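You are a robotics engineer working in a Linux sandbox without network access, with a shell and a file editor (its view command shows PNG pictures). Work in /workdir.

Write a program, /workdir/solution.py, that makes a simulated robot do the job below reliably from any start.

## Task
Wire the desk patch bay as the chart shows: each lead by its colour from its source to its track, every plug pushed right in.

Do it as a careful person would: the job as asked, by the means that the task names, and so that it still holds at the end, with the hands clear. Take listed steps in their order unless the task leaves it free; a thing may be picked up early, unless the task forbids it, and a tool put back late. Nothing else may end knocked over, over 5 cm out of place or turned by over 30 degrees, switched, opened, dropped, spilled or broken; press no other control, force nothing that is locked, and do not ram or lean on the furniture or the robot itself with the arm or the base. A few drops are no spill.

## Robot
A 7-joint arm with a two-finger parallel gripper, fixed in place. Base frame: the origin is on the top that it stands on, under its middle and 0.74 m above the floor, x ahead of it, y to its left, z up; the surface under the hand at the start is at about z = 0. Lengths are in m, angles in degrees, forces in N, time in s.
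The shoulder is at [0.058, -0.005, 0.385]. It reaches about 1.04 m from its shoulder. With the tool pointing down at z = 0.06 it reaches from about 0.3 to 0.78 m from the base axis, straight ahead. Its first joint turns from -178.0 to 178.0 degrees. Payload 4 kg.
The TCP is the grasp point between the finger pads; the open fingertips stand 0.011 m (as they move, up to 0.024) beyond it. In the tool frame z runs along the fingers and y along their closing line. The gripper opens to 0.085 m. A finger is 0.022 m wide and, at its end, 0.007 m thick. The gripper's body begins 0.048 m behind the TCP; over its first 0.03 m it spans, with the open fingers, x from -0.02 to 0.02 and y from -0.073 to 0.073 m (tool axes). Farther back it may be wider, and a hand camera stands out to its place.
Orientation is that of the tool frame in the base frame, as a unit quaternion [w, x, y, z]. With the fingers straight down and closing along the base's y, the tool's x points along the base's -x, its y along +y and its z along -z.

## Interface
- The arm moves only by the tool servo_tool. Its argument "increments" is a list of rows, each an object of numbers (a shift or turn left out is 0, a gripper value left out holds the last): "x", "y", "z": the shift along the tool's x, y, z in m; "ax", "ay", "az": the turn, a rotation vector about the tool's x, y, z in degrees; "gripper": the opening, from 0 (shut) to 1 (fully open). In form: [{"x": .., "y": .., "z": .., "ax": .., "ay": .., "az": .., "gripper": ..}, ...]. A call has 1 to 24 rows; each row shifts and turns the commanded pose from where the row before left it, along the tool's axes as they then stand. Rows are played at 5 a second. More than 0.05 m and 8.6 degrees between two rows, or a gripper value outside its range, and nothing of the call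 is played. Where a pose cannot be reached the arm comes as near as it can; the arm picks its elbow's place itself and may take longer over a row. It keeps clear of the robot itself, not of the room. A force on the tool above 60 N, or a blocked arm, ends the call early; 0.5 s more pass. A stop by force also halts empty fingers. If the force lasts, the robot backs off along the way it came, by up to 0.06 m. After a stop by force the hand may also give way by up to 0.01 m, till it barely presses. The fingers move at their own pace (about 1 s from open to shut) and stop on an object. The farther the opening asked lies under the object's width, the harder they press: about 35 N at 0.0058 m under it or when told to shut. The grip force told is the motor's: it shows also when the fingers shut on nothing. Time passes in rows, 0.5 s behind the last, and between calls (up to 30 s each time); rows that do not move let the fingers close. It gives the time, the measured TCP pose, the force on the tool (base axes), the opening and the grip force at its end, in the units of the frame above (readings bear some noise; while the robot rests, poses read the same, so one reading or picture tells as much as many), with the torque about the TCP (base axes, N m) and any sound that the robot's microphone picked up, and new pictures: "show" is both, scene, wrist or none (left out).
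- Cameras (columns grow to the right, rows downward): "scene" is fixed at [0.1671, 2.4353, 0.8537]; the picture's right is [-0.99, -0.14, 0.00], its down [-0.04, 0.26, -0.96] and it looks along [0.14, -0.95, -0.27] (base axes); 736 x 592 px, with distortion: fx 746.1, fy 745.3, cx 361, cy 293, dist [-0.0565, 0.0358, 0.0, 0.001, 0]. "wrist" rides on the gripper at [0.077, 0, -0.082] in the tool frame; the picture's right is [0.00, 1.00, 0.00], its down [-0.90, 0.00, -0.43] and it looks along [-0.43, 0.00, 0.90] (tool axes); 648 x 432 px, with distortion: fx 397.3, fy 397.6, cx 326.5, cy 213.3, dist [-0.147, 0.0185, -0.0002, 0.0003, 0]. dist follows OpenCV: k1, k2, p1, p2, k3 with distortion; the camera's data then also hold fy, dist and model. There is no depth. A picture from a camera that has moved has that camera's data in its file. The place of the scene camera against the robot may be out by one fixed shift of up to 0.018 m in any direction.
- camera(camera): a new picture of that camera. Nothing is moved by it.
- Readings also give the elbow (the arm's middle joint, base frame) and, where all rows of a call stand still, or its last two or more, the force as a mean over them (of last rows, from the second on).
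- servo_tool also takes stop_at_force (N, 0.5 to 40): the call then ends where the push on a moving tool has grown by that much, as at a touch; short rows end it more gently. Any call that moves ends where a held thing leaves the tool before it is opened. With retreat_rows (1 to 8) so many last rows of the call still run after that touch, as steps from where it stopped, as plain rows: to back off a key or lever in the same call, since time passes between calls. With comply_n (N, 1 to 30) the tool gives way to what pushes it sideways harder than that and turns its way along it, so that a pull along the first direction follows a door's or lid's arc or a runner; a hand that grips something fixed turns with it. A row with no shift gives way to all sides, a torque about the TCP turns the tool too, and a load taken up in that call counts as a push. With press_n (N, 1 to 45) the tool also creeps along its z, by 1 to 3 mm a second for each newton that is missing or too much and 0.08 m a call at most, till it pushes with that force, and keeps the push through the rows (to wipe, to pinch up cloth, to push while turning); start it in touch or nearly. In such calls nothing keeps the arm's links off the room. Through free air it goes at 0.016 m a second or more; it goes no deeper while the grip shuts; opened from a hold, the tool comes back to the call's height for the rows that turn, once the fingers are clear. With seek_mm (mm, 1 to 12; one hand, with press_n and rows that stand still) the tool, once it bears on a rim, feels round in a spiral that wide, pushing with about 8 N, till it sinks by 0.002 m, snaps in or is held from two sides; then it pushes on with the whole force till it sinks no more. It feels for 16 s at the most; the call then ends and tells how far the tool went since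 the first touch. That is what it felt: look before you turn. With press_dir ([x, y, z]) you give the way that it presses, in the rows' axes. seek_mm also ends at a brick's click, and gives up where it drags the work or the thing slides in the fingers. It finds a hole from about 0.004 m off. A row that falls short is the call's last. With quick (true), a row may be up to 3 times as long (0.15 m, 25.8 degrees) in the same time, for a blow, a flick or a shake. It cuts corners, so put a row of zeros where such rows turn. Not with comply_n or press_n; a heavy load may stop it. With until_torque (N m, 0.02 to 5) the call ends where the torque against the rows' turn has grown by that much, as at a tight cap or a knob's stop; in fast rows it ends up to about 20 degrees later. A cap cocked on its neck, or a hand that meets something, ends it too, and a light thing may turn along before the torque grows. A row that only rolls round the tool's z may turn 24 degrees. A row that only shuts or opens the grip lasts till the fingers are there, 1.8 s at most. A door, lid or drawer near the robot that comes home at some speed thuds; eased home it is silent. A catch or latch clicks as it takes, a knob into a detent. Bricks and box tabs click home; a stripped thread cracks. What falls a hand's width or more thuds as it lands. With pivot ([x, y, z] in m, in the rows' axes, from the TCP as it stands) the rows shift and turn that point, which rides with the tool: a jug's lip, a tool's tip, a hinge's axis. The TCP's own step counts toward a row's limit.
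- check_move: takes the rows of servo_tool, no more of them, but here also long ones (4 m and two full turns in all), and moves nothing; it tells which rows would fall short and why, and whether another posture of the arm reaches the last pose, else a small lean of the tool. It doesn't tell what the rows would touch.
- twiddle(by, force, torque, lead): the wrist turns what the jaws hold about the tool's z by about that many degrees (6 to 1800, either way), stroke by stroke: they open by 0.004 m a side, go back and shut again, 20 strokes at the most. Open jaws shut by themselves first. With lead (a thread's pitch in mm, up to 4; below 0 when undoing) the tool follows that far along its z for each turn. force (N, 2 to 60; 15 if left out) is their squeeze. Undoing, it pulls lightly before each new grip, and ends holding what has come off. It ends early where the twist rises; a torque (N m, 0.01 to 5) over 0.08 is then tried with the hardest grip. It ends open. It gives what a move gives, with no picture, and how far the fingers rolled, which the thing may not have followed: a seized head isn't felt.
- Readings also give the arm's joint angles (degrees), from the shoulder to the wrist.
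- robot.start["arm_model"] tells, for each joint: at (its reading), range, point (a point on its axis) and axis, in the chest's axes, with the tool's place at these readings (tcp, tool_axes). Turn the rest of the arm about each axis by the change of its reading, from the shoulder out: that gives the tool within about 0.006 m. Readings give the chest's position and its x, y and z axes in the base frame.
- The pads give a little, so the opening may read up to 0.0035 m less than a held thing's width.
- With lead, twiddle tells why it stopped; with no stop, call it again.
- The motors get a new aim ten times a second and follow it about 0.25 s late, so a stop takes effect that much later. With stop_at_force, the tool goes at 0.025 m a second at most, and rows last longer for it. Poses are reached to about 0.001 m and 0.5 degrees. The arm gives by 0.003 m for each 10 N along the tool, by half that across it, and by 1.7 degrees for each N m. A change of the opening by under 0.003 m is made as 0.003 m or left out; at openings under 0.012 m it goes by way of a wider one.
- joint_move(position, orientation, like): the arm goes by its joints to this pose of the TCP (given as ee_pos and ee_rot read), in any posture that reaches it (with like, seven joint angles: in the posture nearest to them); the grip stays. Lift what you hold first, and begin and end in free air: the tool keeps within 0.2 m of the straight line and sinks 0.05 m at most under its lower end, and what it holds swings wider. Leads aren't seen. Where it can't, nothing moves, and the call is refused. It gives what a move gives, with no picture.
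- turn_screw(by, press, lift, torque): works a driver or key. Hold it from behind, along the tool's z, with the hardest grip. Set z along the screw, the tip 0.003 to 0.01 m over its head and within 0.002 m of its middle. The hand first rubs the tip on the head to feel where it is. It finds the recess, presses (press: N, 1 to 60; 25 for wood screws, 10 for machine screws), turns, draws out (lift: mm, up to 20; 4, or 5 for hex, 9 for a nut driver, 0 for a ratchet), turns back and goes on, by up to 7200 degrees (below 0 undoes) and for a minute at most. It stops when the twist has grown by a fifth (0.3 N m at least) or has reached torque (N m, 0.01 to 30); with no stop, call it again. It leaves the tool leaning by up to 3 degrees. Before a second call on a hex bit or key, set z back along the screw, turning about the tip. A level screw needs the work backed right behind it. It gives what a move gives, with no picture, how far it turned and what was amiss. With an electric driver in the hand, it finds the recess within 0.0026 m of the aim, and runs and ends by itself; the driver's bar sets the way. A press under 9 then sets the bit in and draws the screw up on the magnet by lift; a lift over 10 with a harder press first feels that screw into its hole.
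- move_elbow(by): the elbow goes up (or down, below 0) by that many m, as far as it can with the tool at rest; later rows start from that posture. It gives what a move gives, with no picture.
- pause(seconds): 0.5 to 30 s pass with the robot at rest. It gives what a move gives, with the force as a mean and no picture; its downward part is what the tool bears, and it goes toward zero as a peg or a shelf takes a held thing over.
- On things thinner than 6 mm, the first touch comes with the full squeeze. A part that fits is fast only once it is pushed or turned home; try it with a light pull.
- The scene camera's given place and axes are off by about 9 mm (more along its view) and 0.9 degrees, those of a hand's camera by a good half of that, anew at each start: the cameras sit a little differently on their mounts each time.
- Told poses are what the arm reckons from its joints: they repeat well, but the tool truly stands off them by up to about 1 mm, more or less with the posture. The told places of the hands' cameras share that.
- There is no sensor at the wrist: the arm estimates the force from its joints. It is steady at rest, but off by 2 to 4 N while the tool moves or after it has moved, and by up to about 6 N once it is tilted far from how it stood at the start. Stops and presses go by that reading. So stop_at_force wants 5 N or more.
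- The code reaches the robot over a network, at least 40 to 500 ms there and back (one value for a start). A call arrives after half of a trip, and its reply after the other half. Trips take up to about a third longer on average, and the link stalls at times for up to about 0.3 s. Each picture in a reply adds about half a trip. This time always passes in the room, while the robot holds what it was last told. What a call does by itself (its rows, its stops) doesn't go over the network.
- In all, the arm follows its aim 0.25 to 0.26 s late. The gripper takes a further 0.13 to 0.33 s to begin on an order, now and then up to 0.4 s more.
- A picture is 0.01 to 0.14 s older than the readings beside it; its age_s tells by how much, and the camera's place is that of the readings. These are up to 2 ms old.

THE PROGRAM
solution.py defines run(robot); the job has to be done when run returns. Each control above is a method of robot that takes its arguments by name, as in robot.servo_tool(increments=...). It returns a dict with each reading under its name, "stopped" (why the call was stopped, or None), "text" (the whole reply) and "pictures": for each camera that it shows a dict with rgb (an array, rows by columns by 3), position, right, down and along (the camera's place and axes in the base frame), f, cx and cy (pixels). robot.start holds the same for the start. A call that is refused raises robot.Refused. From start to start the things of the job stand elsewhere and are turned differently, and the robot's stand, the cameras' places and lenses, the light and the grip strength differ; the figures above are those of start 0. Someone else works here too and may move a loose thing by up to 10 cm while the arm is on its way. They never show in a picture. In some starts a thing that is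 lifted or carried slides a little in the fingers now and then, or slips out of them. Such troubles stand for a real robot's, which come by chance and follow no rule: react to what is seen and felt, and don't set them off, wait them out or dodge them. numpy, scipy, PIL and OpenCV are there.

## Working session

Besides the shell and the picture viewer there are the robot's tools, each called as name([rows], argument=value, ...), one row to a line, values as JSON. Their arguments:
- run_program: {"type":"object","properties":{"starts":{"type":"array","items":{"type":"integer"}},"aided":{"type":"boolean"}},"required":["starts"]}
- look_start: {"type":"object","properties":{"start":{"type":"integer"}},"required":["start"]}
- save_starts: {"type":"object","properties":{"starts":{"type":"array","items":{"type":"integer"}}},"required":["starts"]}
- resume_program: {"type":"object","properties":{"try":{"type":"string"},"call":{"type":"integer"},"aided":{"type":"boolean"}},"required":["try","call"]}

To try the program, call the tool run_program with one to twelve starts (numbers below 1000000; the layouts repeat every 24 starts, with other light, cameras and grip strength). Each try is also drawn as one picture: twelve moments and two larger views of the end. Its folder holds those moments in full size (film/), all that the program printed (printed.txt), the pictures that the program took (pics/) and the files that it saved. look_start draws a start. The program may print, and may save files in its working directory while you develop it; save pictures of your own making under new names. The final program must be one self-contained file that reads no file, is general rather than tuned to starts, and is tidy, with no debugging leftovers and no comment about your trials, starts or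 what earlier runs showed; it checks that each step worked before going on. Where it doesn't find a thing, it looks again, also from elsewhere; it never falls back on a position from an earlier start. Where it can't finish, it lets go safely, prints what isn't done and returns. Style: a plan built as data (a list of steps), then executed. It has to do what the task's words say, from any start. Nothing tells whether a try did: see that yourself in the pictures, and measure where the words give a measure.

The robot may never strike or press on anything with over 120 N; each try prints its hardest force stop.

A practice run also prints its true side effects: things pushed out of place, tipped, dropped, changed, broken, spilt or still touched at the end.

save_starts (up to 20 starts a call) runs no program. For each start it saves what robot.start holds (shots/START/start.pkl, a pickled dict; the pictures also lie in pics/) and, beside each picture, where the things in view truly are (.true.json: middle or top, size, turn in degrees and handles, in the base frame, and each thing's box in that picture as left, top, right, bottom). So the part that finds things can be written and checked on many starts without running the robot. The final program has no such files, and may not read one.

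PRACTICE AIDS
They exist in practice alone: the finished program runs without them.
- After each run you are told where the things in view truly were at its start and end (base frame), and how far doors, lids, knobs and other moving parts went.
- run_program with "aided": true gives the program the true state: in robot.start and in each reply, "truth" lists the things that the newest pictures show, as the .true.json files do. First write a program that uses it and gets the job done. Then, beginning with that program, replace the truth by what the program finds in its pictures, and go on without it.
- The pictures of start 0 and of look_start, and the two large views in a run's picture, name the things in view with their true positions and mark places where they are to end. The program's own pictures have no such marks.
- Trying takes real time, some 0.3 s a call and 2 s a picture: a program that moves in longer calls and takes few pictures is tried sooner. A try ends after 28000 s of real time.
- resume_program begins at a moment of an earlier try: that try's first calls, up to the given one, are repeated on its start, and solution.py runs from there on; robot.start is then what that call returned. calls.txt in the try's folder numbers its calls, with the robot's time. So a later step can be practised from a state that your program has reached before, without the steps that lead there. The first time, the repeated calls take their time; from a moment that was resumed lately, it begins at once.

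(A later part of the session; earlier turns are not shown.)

run_program(starts=[3,4,5,6,9,12,13,14,15,16,18,20], aided=true)

```text
start 3: the simulator could not run this start; take another

start 4: the simulator could not run this start; take another

start 5: the program did not end by itself; ended at 1038 s after 587 calls; force stops 0; side effects: none; picture: runs/037_start5/film.png
truly, at the start (base frame, m): red patch lead middle [0.822, 0.286, 0.005]; red plug middle [0.775, 0.397, 0.007], turned -147.0 degrees; red plug middle [0.726, 0.356, 0.006], turned -138.0 degrees; yellow patch lead middle [0.322, -0.034, 0.003]; yellow plug middle [0.314, 0.084, 0.006], turned -165.0 degrees; yellow plug middle [0.27, 0.072, 0.006], turned -165.0 degrees; green patch lead middle [0.788, 0.384, 0.003]; green plug middle [0.711, 0.474, 0.006], turned -128.0 degrees; green plug middle [0.683, 0.439, 0.006], turned -129.0 degrees; blue patch lead middle [0.325, -0.198, 0.003]; white patch lead middle [0.464, -0.183, 0.003]; white plug middle [0.365, -0.118, 0.006], turned -112.0 degrees; white plug middle [0.348, -0.16, 0.006], turned -112.0 degrees; orange patch lead middle [0.673, 0.267, 0.005]; orange plug middle [0.62, 0.318, 0.007], turned -170.0 degrees; orange plug middle [0.575, 0.317, 0.007], turned -167.0 degrees
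truly, at the end (base frame, m): red patch lead middle [0.612, 0.218, 0.103]; red plug middle [0.553, 0.16, 0.052], turned -19.0 degrees; yellow patch lead middle [0.672, 0.208, 0.132]; yellow plug middle [0.621, 0.228, 0.052], turned -176.0 degrees; green patch lead middle [0.787, 0.384, 0.003]; green plug middle [0.711, 0.474, 0.007], turned -128.0 degrees; green plug middle [0.683, 0.439, 0.007], turned -129.0 degrees; blue patch lead middle [0.57, 0.172, 0.092]; blue plug middle [0.564, 0.081, 0.052], turned 29.0 degrees; white patch lead middle [0.464, -0.183, 0.003]; white plug middle [0.365, -0.118, 0.006], turned -112.0 degrees; white plug middle [0.348, -0.16, 0.006], turned -112.0 degrees; orange patch lead middle [0.672, 0.266, 0.005]; orange plug middle [0.62, 0.318, 0.007], turned -171.0 degrees; orange plug middle [0.575, 0.317, 0.007], turned -167.0 degrees

start 6: the program ran to its end; ended at 3742 s after 1403 calls; force stops 0; side effects: none; picture: runs/037_start6/film.png
truly, at the start (base frame, m): red patch lead middle [0.884, -0.317, 0.003]; red plug middle [0.889, -0.199, 0.007], turned -171.0 degrees; red plug middle [0.845, -0.205, 0.006], turned -172.0 degrees; yellow patch lead middle [0.329, -0.101, 0.003]; yellow plug middle [0.325, 0.018, 0.006], turned -151.0 degrees; yellow plug middle [0.286, -0.003, 0.006], turned -151.0 degrees; green patch lead middle [0.912, -0.191, 0.003]; green plug middle [0.934, -0.094, 0.006], turned 154.0 degrees; green plug middle [0.894, -0.074, 0.006], turned 154.0 degrees; blue patch lead middle [0.147, -0.102, 0.003]; blue plug middle [0.174, 0.015, 0.006], turned -178.0 degrees; white patch lead middle [0.209, -0.196, 0.003]; white plug middle [0.224, -0.078, 0.006], turned -176.0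 degrees; white plug middle [0.179, -0.082, 0.006], turned -176.0 degrees; orange patch lead middle [0.77, -0.119, 0.003]; orange plug middle [0.764, -0.001, 0.006], turned -166.0 degrees
truly, at the end (base frame, m): red patch lead middle [0.623, -0.122, 0.147]; red plug middle [0.554, -0.128, 0.052], turned -34.0 degrees; red plug middle [0.65, -0.192, 0.052], turned 38.0 degrees; yellow patch lead middle [0.667, -0.174, 0.119]; yellow plug middle [0.65, -0.128, 0.052], turned 144.0 degrees; yellow plug middle [0.602, -0.192, 0.052], turned -15.0 degrees; green patch lead middle [0.491, -0.136, 0.155]; green plug middle [0.458, -0.128, 0.052], turned -30.0 degrees; green plug middle [0.554, -0.192, 0.052], turned 44.0 degrees; blue patch lead middle [0.561, -0.142, 0.086]; blue plug middle [0.602, -0.128, 0.052], turned 135.0 degrees; blue plug middle [0.506, -0.192, 0.052], turned -5.0 degrees; white patch lead middle [0.428, -0.159, 0.159]; white plug middle [0.41, -0.128, 0.052], turned 2.0 degrees; white plug middle [0.458, -0.192, 0.052], turned 44.0 degrees; orange patch lead middle [0.475, -0.152, 0.087]

start 9: the program ran to its end; ended at 4100 s after 1924 calls; force stops 0; side effects: none; picture: runs/037_start9/film.png
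truly, at the start (base frame, m): red patch lead middle [0.255, 0.12, 0.003]; red plug middle [0.159, 0.051, 0.006], turned -43.0 degrees; red plug middle [0.192, 0.02, 0.006], turned -43.0 degrees; yellow patch lead middle [0.641, -0.231, 0.003]; yellow plug middle [0.54, -0.295, 0.006], turned -28.0 degrees; yellow plug middle [0.58, -0.316, 0.006], turned -28.0 degrees; green patch lead middle [0.345, 0.22, 0.003]; green plug middle [0.227, 0.23, 0.006], turned -84.0 degrees; green plug middle [0.232, 0.185, 0.006], turned -84.0 degrees; blue patch lead middle [0.62, -0.326, 0.003]; blue plug middle [0.562, -0.43, 0.006], turned -14.0 degrees; blue plug middle [0.606, -0.441, 0.006], turned -14.0 degrees; white patch lead middle [0.774, -0.292, 0.003]; white plug middle [0.685, -0.37, 0.006], turned -38.0 degrees; white plug middle [0.721, -0.397, 0.006], turned -38.0 degrees; orange patch lead middle [0.418, 0.094, 0.004]
truly, at the end (base frame, m): red patch lead middle [0.444, -0.055, 0.093]; red plug middle [0.454, 0.029, 0.052], turned 140.0 degrees; red plug middle [0.476, -0.084, 0.052], turned 10.0 degrees; yellow patch lead middle [0.403, 0.004, 0.118]; yellow plug middle [0.488, -0.004, 0.052], turned 95.0 degrees; yellow plug middle [0.409, -0.016, 0.052], turned -155.0 degrees; green patch lead middle [0.539, -0.071, 0.086]; green plug middle [0.522, -0.038, 0.052], turned 140.0 degrees; green plug middle [0.544, -0.151, 0.052], turned -8.0 degrees; blue patch lead middle [0.473, -0.111, 0.099]; blue plug middle [0.556, -0.072, 0.057], turned 111.0 degrees; blue plug middle [0.443, -0.05, 0.052], turned 176.0 degrees; white patch lead middle [0.631, -0.165, 0.093]; white plug middle [0.59, -0.106, 0.052], turned 164.0 degrees; white plug middle [0.578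, -0.185, 0.052], turned -2.0 degrees; orange patch lead middle [0.591, -0.119, 0.087]
Not done: push the blue plugs home: the plug did not go home
Not done: push the blue plugs home: the plug did not go home

start 12: the program ran to its end; ended at 4110 s after 2292 calls; force stops 0; side effects: none; picture: runs/037_start12/film.png
truly, at the start (base frame, m): red patch lead middle [0.221, 0.698, 0.003]; red plug middle [0.106, 0.669, 0.006], turned -65.0 degrees; red plug middle [0.125, 0.628, 0.006], turned -65.0 degrees; yellow patch lead middle [0.308, 0.127, 0.005]; yellow plug middle [0.225, 0.209, 0.006], turned -125.0 degrees; yellow plug middle [0.203, 0.18, 0.007], turned -125.0 degrees; green patch lead middle [0.407, 0.769, 0.003]; green plug middle [0.29, 0.787, 0.006], turned -87.0 degrees; green plug middle [0.292, 0.741, 0.007], turned -87.0 degrees; blue patch lead middle [0.324, -0.09, 0.003]; blue plug middle [0.233, -0.014, 0.006], turned -119.0 degrees; blue plug middle [0.211, -0.054, 0.006], turned -119.0 degrees; white patch lead middle [0.269, 0.078, 0.003]; white plug middle [0.149, 0.086, 0.006], turned -84.0 degrees; white plug middle [0.159, 0.041, 0.006], turned -84.0 degrees; orange patch lead middle [0.219, 0.54, 0.003]
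truly, at the end (base frame, m): red patch lead middle [0.339, 0.425, 0.139]; red plug middle [0.278, 0.404, 0.052], turned 51.0 degrees; red plug middle [0.342, 0.5, 0.052], turned 135.0 degrees; yellow patch lead middle [0.317, 0.51, 0.15]; yellow plug middle [0.278, 0.5, 0.052], turned -133.0 degrees; yellow plug middle [0.342, 0.452, 0.052], turned 83.0 degrees; green patch lead middle [0.342, 0.358, 0.151]; green plug middle [0.278, 0.308, 0.052], turned 74.0 degrees; green plug middle [0.342, 0.404, 0.052], turned 100.0 degrees; blue patch lead middle [0.299, 0.406, 0.163]; blue plug middle [0.278, 0.452, 0.052], turned -76.0 degrees; blue plug middle [0.342, 0.356, 0.052], turned -26.0 degrees; white patch lead middle [0.308, 0.28, 0.158]; white plug middle [0.278, 0.26, 0.052], turned 80.0 degrees; white plug middle [0.342, 0.308, 0.052], turned 118.0 degrees; orange patch lead middle [0.26, 0.287, 0.093]

start 13: the program ran to its end; ended at 4832 s after 2354 calls; force stops 0; side effects: none; picture: runs/037_start13/film.png
truly, at the start (base frame, m): red patch lead middle [0.454, 0.717, 0.004]; red plug middle [0.336, 0.714, 0.007], turned -80.0 degrees; red plug middle [0.345, 0.678, 0.006], turned -81.0 degrees; yellow patch lead middle [0.28, 0.19, 0.006]; yellow plug middle [0.178, 0.249, 0.006], turned -94.0 degrees; yellow plug middle [0.174, 0.204, 0.006], turned -94.0 degrees; green patch lead middle [0.417, 0.759, 0.005]; green plug middle [0.318, 0.822, 0.006], turned -113.0 degrees; green plug middle [0.305, 0.79, 0.007], turned -116.0 degrees; blue patch lead middle [0.286, 0.028, 0.003]; blue plug middle [0.174, -0.009, 0.006], turned -61.0 degrees; blue plug middle [0.195, -0.048, 0.006], turned -61.0 degrees; white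 patch lead middle [0.333, 0.144, 0.003]; white plug middle [0.221, 0.105, 0.006], turned -59.0 degrees; white plug middle [0.244, 0.066, 0.006], turned -59.0 degrees; orange patch lead middle [0.297, 0.586, 0.003]
truly, at the end (base frame, m): red patch lead middle [0.258, 0.479, 0.113]; red plug middle [0.278, 0.404, 0.052], turned 49.0 degrees; red plug middle [0.342, 0.5, 0.052], turned 94.0 degrees; yellow patch lead middle [0.344, 0.481, 0.083]; yellow plug middle [0.278, 0.5, 0.052], turned -133.0 degrees; yellow plug middle [0.342, 0.452, 0.052], turned 64.0 degrees; green patch lead middle [0.316, 0.36, 0.138]; green plug middle [0.342, 0.404, 0.052], turned -46.0 degrees; green plug middle [0.278, 0.308, 0.052], turned -127.0 degrees; blue patch lead middle [0.357, 0.418, 0.11]; blue plug middle [0.278, 0.452, 0.052], turned -38.0 degrees; blue plug middle [0.342, 0.356, 0.052], turned -17.0 degrees; white patch lead middle [0.269, 0.308, 0.135]; white plug middle [0.278, 0.26, 0.052], turned 23.0 degrees; white plug middle [0.342, 0.308, 0.052], turned 175.0 degrees; orange patch lead middle [0.316, 0.335, 0.148]

start 14: the simulator could not run this start; take another

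start 15: the program ran to its end; ended at 5849 s after 2844 calls; force stops 1, the hardest at 60 N; side effects: none; picture: runs/037_start15/film.png
truly, at the start (base frame, m): red patch lead middle [0.404, 0.722, 0.003]; red plug middle [0.294, 0.765, 0.006], turned -100.0 degrees; red plug middle [0.286, 0.721, 0.006], turned -100.0 degrees; yellow patch lead middle [0.301, 0.242, 0.004]; yellow plug middle [0.182, 0.231, 0.006], turned -62.0 degrees; yellow plug middle [0.204, 0.191, 0.006], turned -62.0 degrees; green patch lead middle [0.331, 0.803, 0.003]; green plug middle [0.223, 0.851, 0.006], turned -103.0 degrees; green plug middle [0.214, 0.807, 0.006], turned -103.0 degrees; blue patch lead middle [0.294, 0.016, 0.003]; blue plug middle [0.176, 0.019, 0.006], turned -80.0 degrees; blue plug middle [0.183, -0.025, 0.006], turned -81.0 degrees; white patch lead middle [0.412, 0.164, 0.003]; white plug middle [0.294, 0.151, 0.006], turned -72.0 degrees; white plug middle [0.308, 0.108, 0.006], turned -72.0 degrees; orange patch lead middle [0.274, 0.626, 0.003]
truly, at the end (base frame, m): red patch lead middle [0.285, 0.518, 0.088]; red plug middle [0.278, 0.454, 0.052], turned 48.0 degrees; red plug middle [0.342, 0.55, 0.052], turned 122.0 degrees; yellow patch lead middle [0.329, 0.572, 0.087]; yellow plug middle [0.278, 0.55, 0.052], turned 0.0 degrees; yellow plug middle [0.342, 0.502, 0.052], turned 55.0 degrees; green patch lead middle [0.295, 0.412, 0.137]; green plug middle [0.342, 0.454, 0.052], turned -86.0 degrees; green plug middle [0.278, 0.358, 0.055], turned -150.0 degrees; blue patch lead middle [0.284, 0.455, 0.078]; blue plug middle [0.278, 0.502, 0.052], turned -134.0 degrees; blue plug middle [0.342, 0.406, 0.052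], turned 83.0 degrees; white patch lead middle [0.297, 0.367, 0.068]; white plug middle [0.278, 0.31, 0.052], turned 63.0 degrees; white plug middle [0.342, 0.358, 0.052], turned 136.0 degrees; orange patch lead middle [0.291, 0.341, 0.074]
Not done: push the green plugs home: the plug did not go home
Not done: push the green plugs home: the plug did not go home

start 16: the program did not end by itself; ended at 646 s after 411 calls; force stops 0; side effects: deskbay blue b is still touched; picture: runs/037_start16/film.png
truly, at the start (base frame, m): red patch lead middle [0.706, 0.356, 0.003]; red plug middle [0.638, 0.453, 0.006], turned -134.0 degrees; red plug middle [0.607, 0.421, 0.006], turned -134.0 degrees; yellow patch lead middle [0.421, -0.033, 0.003]; yellow plug middle [0.343, 0.059, 0.006], turned -122.0 degrees; yellow plug middle [0.32, 0.02, 0.006], turned -122.0 degrees; green patch lead middle [0.821, 0.503, 0.003]; green plug middle [0.714, 0.555, 0.006], turned -105.0 degrees; green plug middle [0.703, 0.512, 0.006], turned -105.0 degrees; blue patch lead middle [0.361, -0.32, 0.003]; blue plug middle [0.291, -0.225, 0.006], turned -134.0 degrees; blue plug middle [0.264, -0.255, 0.006], turned -134.0 degrees; white patch lead middle [0.358, -0.213, 0.003]; white plug middle [0.344, -0.093, 0.006], turned -162.0 degrees; white plug middle [0.302, -0.112, 0.006], turned -163.0 degrees; orange patch lead middle [0.783, 0.258, 0.003]
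truly, at the end (base frame, m): red patch lead middle [0.601, 0.208, 0.153]; red plug middle [0.553, 0.16, 0.052], turned 0.0 degrees; red plug middle [0.666, 0.183, 0.052], turned 72.0 degrees; yellow patch lead middle [0.646, 0.19, 0.162]; yellow plug middle [0.621, 0.228, 0.052], turned -180.0 degrees; yellow plug middle [0.632, 0.149, 0.052], turned 4.0 degrees; green patch lead middle [0.821, 0.503, 0.003]; green plug middle [0.714, 0.555, 0.006], turned -105.0 degrees; green plug middle [0.703, 0.512, 0.006], turned -105.0 degrees; blue patch lead middle [0.369, 0.294, 0.258]; blue plug middle [0.353, 0.321, 0.068], turned 151.0 degrees; blue plug middle [0.305, 0.24, 0.345], turned -15.0 degrees; white patch lead middle [0.359, -0.213, 0.003]; white plug middle [0.344, -0.093, 0.007], turned -162.0 degrees; white plug middle [0.302, -0.112, 0.007], turned -163.0 degrees; orange patch lead middle [0.783, 0.258, 0.003]

start 18: the program ran to its end; ended at 3296 s after 1521 calls; force stops 0; side effects: none; picture: runs/037_start18/film.png
truly, at the start (base frame, m): red patch lead middle [0.27, 0.066, 0.003]; red plug middle [0.175, 0.001, 0.006], turned -50.0 degrees; red plug middle [0.203, -0.034, 0.006], turned -50.0 degrees; yellow patch lead middle [0.551, -0.269, 0.003]; yellow plug middle [0.432, -0.281, 0.006], turned -64.0 degrees; yellow plug middle [0.451, -0.321, 0.006], turned -64.0 degrees; green patch lead middle [0.239, 0.376, 0.003]; green plug middle [0.186, 0.27, 0.006], turned -16.0 degrees; green plug middle [0.229, 0.258, 0.006], turned -16.0 degrees; blue patch lead middle [0.77, -0.362, 0.003]; blue plug middle [0.699, -0.458, 0.006], turned -11.0 degrees; blue plug middle [0.743, -0.467, 0.006], turned -11.0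 degrees; white patch lead middle [0.823, -0.254, 0.003]; white plug middle [0.711, -0.289, 0.006], turned -61.0 degrees; white plug middle [0.732, -0.329, 0.006], turned -61.0 degrees; orange patch lead middle [0.439, 0.16, 0.003]
truly, at the end (base frame, m): red patch lead middle [0.444, -0.053, 0.091]; red plug middle [0.454, 0.03, 0.052], turned 141.0 degrees; red plug middle [0.477, -0.084, 0.052], turned 7.0 degrees; yellow patch lead middle [0.433, -0.062, 0.116]; yellow plug middle [0.488, -0.004, 0.052], turned 90.0 degrees; yellow plug middle [0.409, -0.015, 0.052], turned -159.0 degrees; green patch lead middle [0.574, -0.084, 0.123]; green plug middle [0.522, -0.038, 0.052], turned 152.0 degrees; green plug middle [0.545, -0.151, 0.052], turned -37.0 degrees; blue patch lead middle [0.466, -0.097, 0.082]; blue plug middle [0.556, -0.072, 0.052], turned 34.0 degrees; blue plug middle [0.443, -0.05, 0.052], turned 172.0 degrees; white patch lead middle [0.613, -0.132, 0.084]; white plug middle [0.59, -0.106, 0.052], turned 147.0 degrees; white plug middle [0.578, -0.185, 0.052], turned -9.0 degrees; orange patch lead middle [0.587, -0.163, 0.078]

start 20: the simulator could not run this start; take another
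```

```bash
cd /workdir; ls -d runs/037*; cat runs/037_start5/printed.txt runs/037_start16/printed.txt | tail; tail -3 runs/037_start5/log.txt runs/037_start16/log.txt | cut -c1-200; ./ev.sh 6 9 12 13 | cut -c1-300
```

```text
runs/037_start12
runs/037_start13
runs/037_start14
runs/037_start15
runs/037_start16
runs/037_start18
runs/037_start20
runs/037_start3
runs/037_start4
runs/037_start5
runs/037_start6
runs/037_start9
== runs/037_start6/log.txt
#48 fir yellow: J p-0.2 J
#144 sec yellow: r199D249h299 straighten r192D274h328 p10.8 p10.0 p0.0
#247 fir red: fetch c17 p11.4 p0.4
#366 sec red: r202D227h193 p17.0 p0.0
#434 fir blue: fetch c17 [#469 the fingers shut to 2.8 mm]
#473 fir blue: fetch J p0.6
#590 sec blue: r235D276h302 p-0.2
#645 fir green: fetch c19 p6.4 p0.0
#755 sec green: r229D295h242 [#787 the arm fell short of its way] seek
#793 sec green: J r95D161h265 straighten c15 r120D217h131 p0.4
#897 fir orange: fetch J [#982 there is no way to the orange lead's first socket]
#993 fir orange: J p0.0
#1076 sec orange: r230D279h301 p4.2 p4.2 comb seek p0.0
#1169 fir white: J [#1187 the fingers came down on something]
#1217 fir white: [#1235 the fingers came down on something]
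#1239 fir white: [#1257 the fingers came down on something] STOP#1258(the held thing left the tool; the comma)
#1261 fir white: p0.2
#1331 sec white: r232D269h250 J p0.0 J
== runs/037_start9/log.txt
#55 fir white: fetch J p10.4 p10.0 p0.8 J
#204 sec white: r194D269h306 p0.6
#259 fir orange: fetch J [#361 there is no way to the orange lead's first socket]
#376 fir orange: J [#422 there is no way to the orange lead's first socket]
#499 fir orange: J p-0.2
#553 sec orange: r103D253h284 p11.0 p0.0
#621 fir green: J p10.2 p0.0
#703 sec green: r182D295h333 straighten r209D267h297 p0.2
#781 fir blue: p-0.4
#837 sec blue: r245D275h262 p4.0 p5.0 comb seek p4.4 comb p4.4 comb p5.2 [#976 the plug did not go home]
#980 men blue: p5.0 p5.2 comb p5.0 comb p4.0 comb p5.6 [#1089 the plug did not go home]
#1093 men blue: p5.0 p4.4 comb p4.2 comb p3.6 comb p5.0 [#1201 the plug did not go home]
#1208 fir red: J p-0.2
#1287 sec red: r224D281h306 seek p0.4
#1341 fir yellow: p-0.4
#1395 sec yellow: r240D265h229 J p-0.2 J
#1470 men blue: p4.6 p4.0 comb p4.8 comb p4.8 comb p5.0 [#1580 the plug did not go home]
#1584 men blue: p4.6 p4.6 comb p4.0 comb p4.4 comb p4.4 [#1693 the plug did not go home]
#1697 men blue: p4.0 p4.6 comb p4.8 comb p4.4 comb p4.4 [#1805 the plug did not go home]
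#1809 men blue: p3.8 p4.8 comb p4.2 comb p5.6 comb p5.8 [#1920 the plug did not go home]
== runs/037_start12/log.txt
#50 fir yellow: J p11.4 p0.4 J
#234 sec yellow: r200D284h336 J p0.0
#294 fir red: fetch p10.0 p0.0
#408 sec red: r231D241h217 [#422 the fingers came down on something]
#426 sec red: r234D241h214 seek p4.2 p4.2 comb seek p4.0 comb p0.4 J
#558 fir blue: J [#627 there is no way to the blue lead's first socket]
#644 fir blue: J [#702 there is no way to the blue lead's first socket] J
#807 fir blue: J fetch fetch J [#1117 the fingers shut to 4.4 mm]
#1121 fir blue: [#1147 the fingers shut to 5.3 mm]
#1156 fir green: fetch c17 [#1190 the fingers shut to 3.5 mm]
#1194 fir green: fetch c19 p0.2
#1306 sec green: r209D243h211 p10.6 p0.0
#1369 fir orange: [#1402 the fingers came down on something]
#1406 fir orange: fetch fetch [#1478 the fingers came down on something]
#1482 fir orange: fetch J p11.6 p0.2 J
#1635 sec orange: r154D262h250 straighten r160D271h262 p0.0
#1710 fir white: p0.2
#1771 sec white: r178D216h176 straighten r240D243h222 straighten r232D235h209 J straighten [#1885 the second white plug can't be gripped]
#1889 sec white: r233D245h222 straighten r228D234h211 J p4.4 p0.2 J
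#2029 fir blue: J p10.6 p0.2 J
#2174 sec blue: r169D258h286 [#2209 the fingers came down on something]
#2213 sec blue: r168D237h279 p1.0 p0.0 J
== runs/037_start13/log.txt
#59 fir yellow: fetch J p-0.4 J
#273 sec yellow: r196D244h301 straighten J r195D265h317 J p0.2
#388 fir red: fetch seek p10.2 p-0.2
#504 sec red: r229D233h204 [#530 the arm fell short of its way] seek
#536 sec red: J r157D169h113 p18.6 p-0.4 J
#629 fir blue: J [#689 there is no way to the blue lead's first socket]
#704 fir blue: J p-0.2
#793 sec blue: r101D271h132 seek p-0.4 J
#853 fir green: p10.2 p-0.2
#928 sec green: r75D295h358 seek p4.8 p0.0
#1008 fir orange: fetch J [#1135 there is no way to the orange lead's first socket]
#1572 fir orange: J p0.4
#1654 sec orange: r211D259h268 STOP#1689(the arm was blocked (arm near the robot) STOP#1691(the arm was blocked (arm near the robot) p12.8 p0.2
#1722 fir white: J p7.0 p0.2
#1798 sec white: r251D238h229 straighten r238D234h217 straighten r238D234h216 straighten [#1864 the second white plug can't be gripped]
#1868 sec white: r238D243h228 straighten r237D234h218 straighten r238D244h228 straighten [#1941 the second white plug can't be gripped]
#1945 sec white: r242D234h216 straighten r235D244h227 straighten r241D253h240 straighten [#2009 the second white plug can't be gripped]
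#2013 sec white: r231D235h216 straighten r235D244h226 straighten J r237D254h241 straighten [#2086 the second white plug can't be gripped]
#2090 sec white: r232D235h215 straighten J r234D244h228 straighten r235D254h239 straighten c5 c5 c7 c15 [#2169 the second white plug can't be gripped]
#2173 sec white: r214D217h193 straighten r235D234h219 J straighten J r233D264h253 straighten c5 c5 c9 c15 [#2278 the second white plug can't be gripped]
#2282 sec white: r193D204h179 straighten c9 r233D231h228 p-0.2tail: option used in invalid context -- 3
```

```bash
cd /workdir && ls && wc -l src/*.py && cat ev.sh && cat build.sh && ls tries 2>/dev/null | tail -20
```

```text
__pycache__
build.sh
core.py
dev.py
e1.py
e10.py
e11.py
e2.py
e3.py
e4.py
e5.py
e6.py
e7.py
e8.py
e9.py
ed.py
ev.sh
exp0.py
exp1.py
exp2.py
exp3.py
exp4.py
exp5.py
exp6.py
exp7.py
exp8.py
exp_base.py
fin.py
kin0.py
lay.py
layouts.pkl
lg.sh
lib0.py
mkres.py
mont.py
o1.txt
o2.txt
old
p1.py
p10.py
p11.py
p12.py
p2.py
p3.py
p4.py
p5.py
p6.py
p7.py
p8.py
p9.py
pics
res_data.py
rr.py
rs.py
rs2.py
rs3.py
rs4.py
runs
shots
solution.py
src
src_v1
src_v2
src_v3
src_v4
src_v5
start0
sv.py
t1.py
t10.py
t11.py
t12.py
t13.py
t14.py
t15.py
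t16.py
t17.py
t18.py
t19.py
t2.py
t20.py
t21.py
t22.py
t23.py
t24.py
t25.py
t26.py
t27.py
t28.py
t29.py
t3.py
t30.py
t31.py
t32.py
t33.py
t34.py
t35.py
t36.py
t37.py
t38.py
t39.py
t4.py
t40.py
t41.py
t5.py
t6.py
t7.py
t8.py
t9.py
trace.py
v
   214 src/a_geom.py
   273 src/b_arm.py
   136 src/c_bay.py
    58 src/d_chart.py
   300 src/e_sight.py
   230 src/g_room.py
   395 src/h_plan.py
   519 src/i_job.py
  2125 total
#!/bin/bash
# one line per step: failures only
for s in "$@"; do f=$(ls -d runs/*_start$s/log.txt | tail -1); echo == $f
python3 - $f <<'P'
import sys,re
out=[];last=None
for l in open(sys.argv[1]):
    m=re.match(r' *([\d.]+) #(\d+) (.*)',l)
    if not m:
        if 'Error' in l or 'line' in l: out.append('\n'+l.strip()[:150])
        continue
    n,t=m[2],m[3]
    if re.match(r'> (first_end|second_end|mend)',t): w=t.split();out.append('\n#%s %s %s:'%(n,w[1][0:3],w[2]))
    elif re.match(r'> (fetch|straighten|nudge|pull|sweep|comb)',t): out.append(' '+t.split()[1])
    elif t[0]=="!" and len(t.split())>2:
        msg=t.split(' ',2)[2][:70]
        out.append(' [#%s %s]'%(n,msg))
    elif t.startswith('STOP') and 'force on the tool changed' in t: out.append(' seek')
    elif t.startswith('STOP') and 'it sank' not in t: out.append(' STOP#%s(%s)'%(n,t.split(':',1)[-1][1:40]))
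    elif t.startswith('found') and ' D' in t: out.append(' '+re.sub(r'.* h(\d+)\) r(\d+) D(\d+).*',r'r\2D\3h\1',t))
    elif t.startswith('joint_move'): out.append('' if out[-1] in (' J','') else ' J')
    elif t.startswith('> take') and 'cable' in t: out.append(' c'+re.search(r'cable(\d+)',t)[1])
    elif t.startswith('SOUND'): out.append(' '+t[:40])
    elif t.startswith('proud'): out.append(' p'+t.split()[1])
seen=set()
for line in ''.join(out).split('\n'):
    k=re.sub(r'#\d+|red|yellow|green|blue|white|orange','',line)
    if '[' in k and k in seen: continue
    seen.add(k)
    if line: print(line)
P
done
#!/bin/bash
# usage: build.sh [extra files]  -> solution.py
cat src/[a-y]_*.py > core.py
cat core.py "$@" > solution.py
python3 -m py_compile solution.py
```

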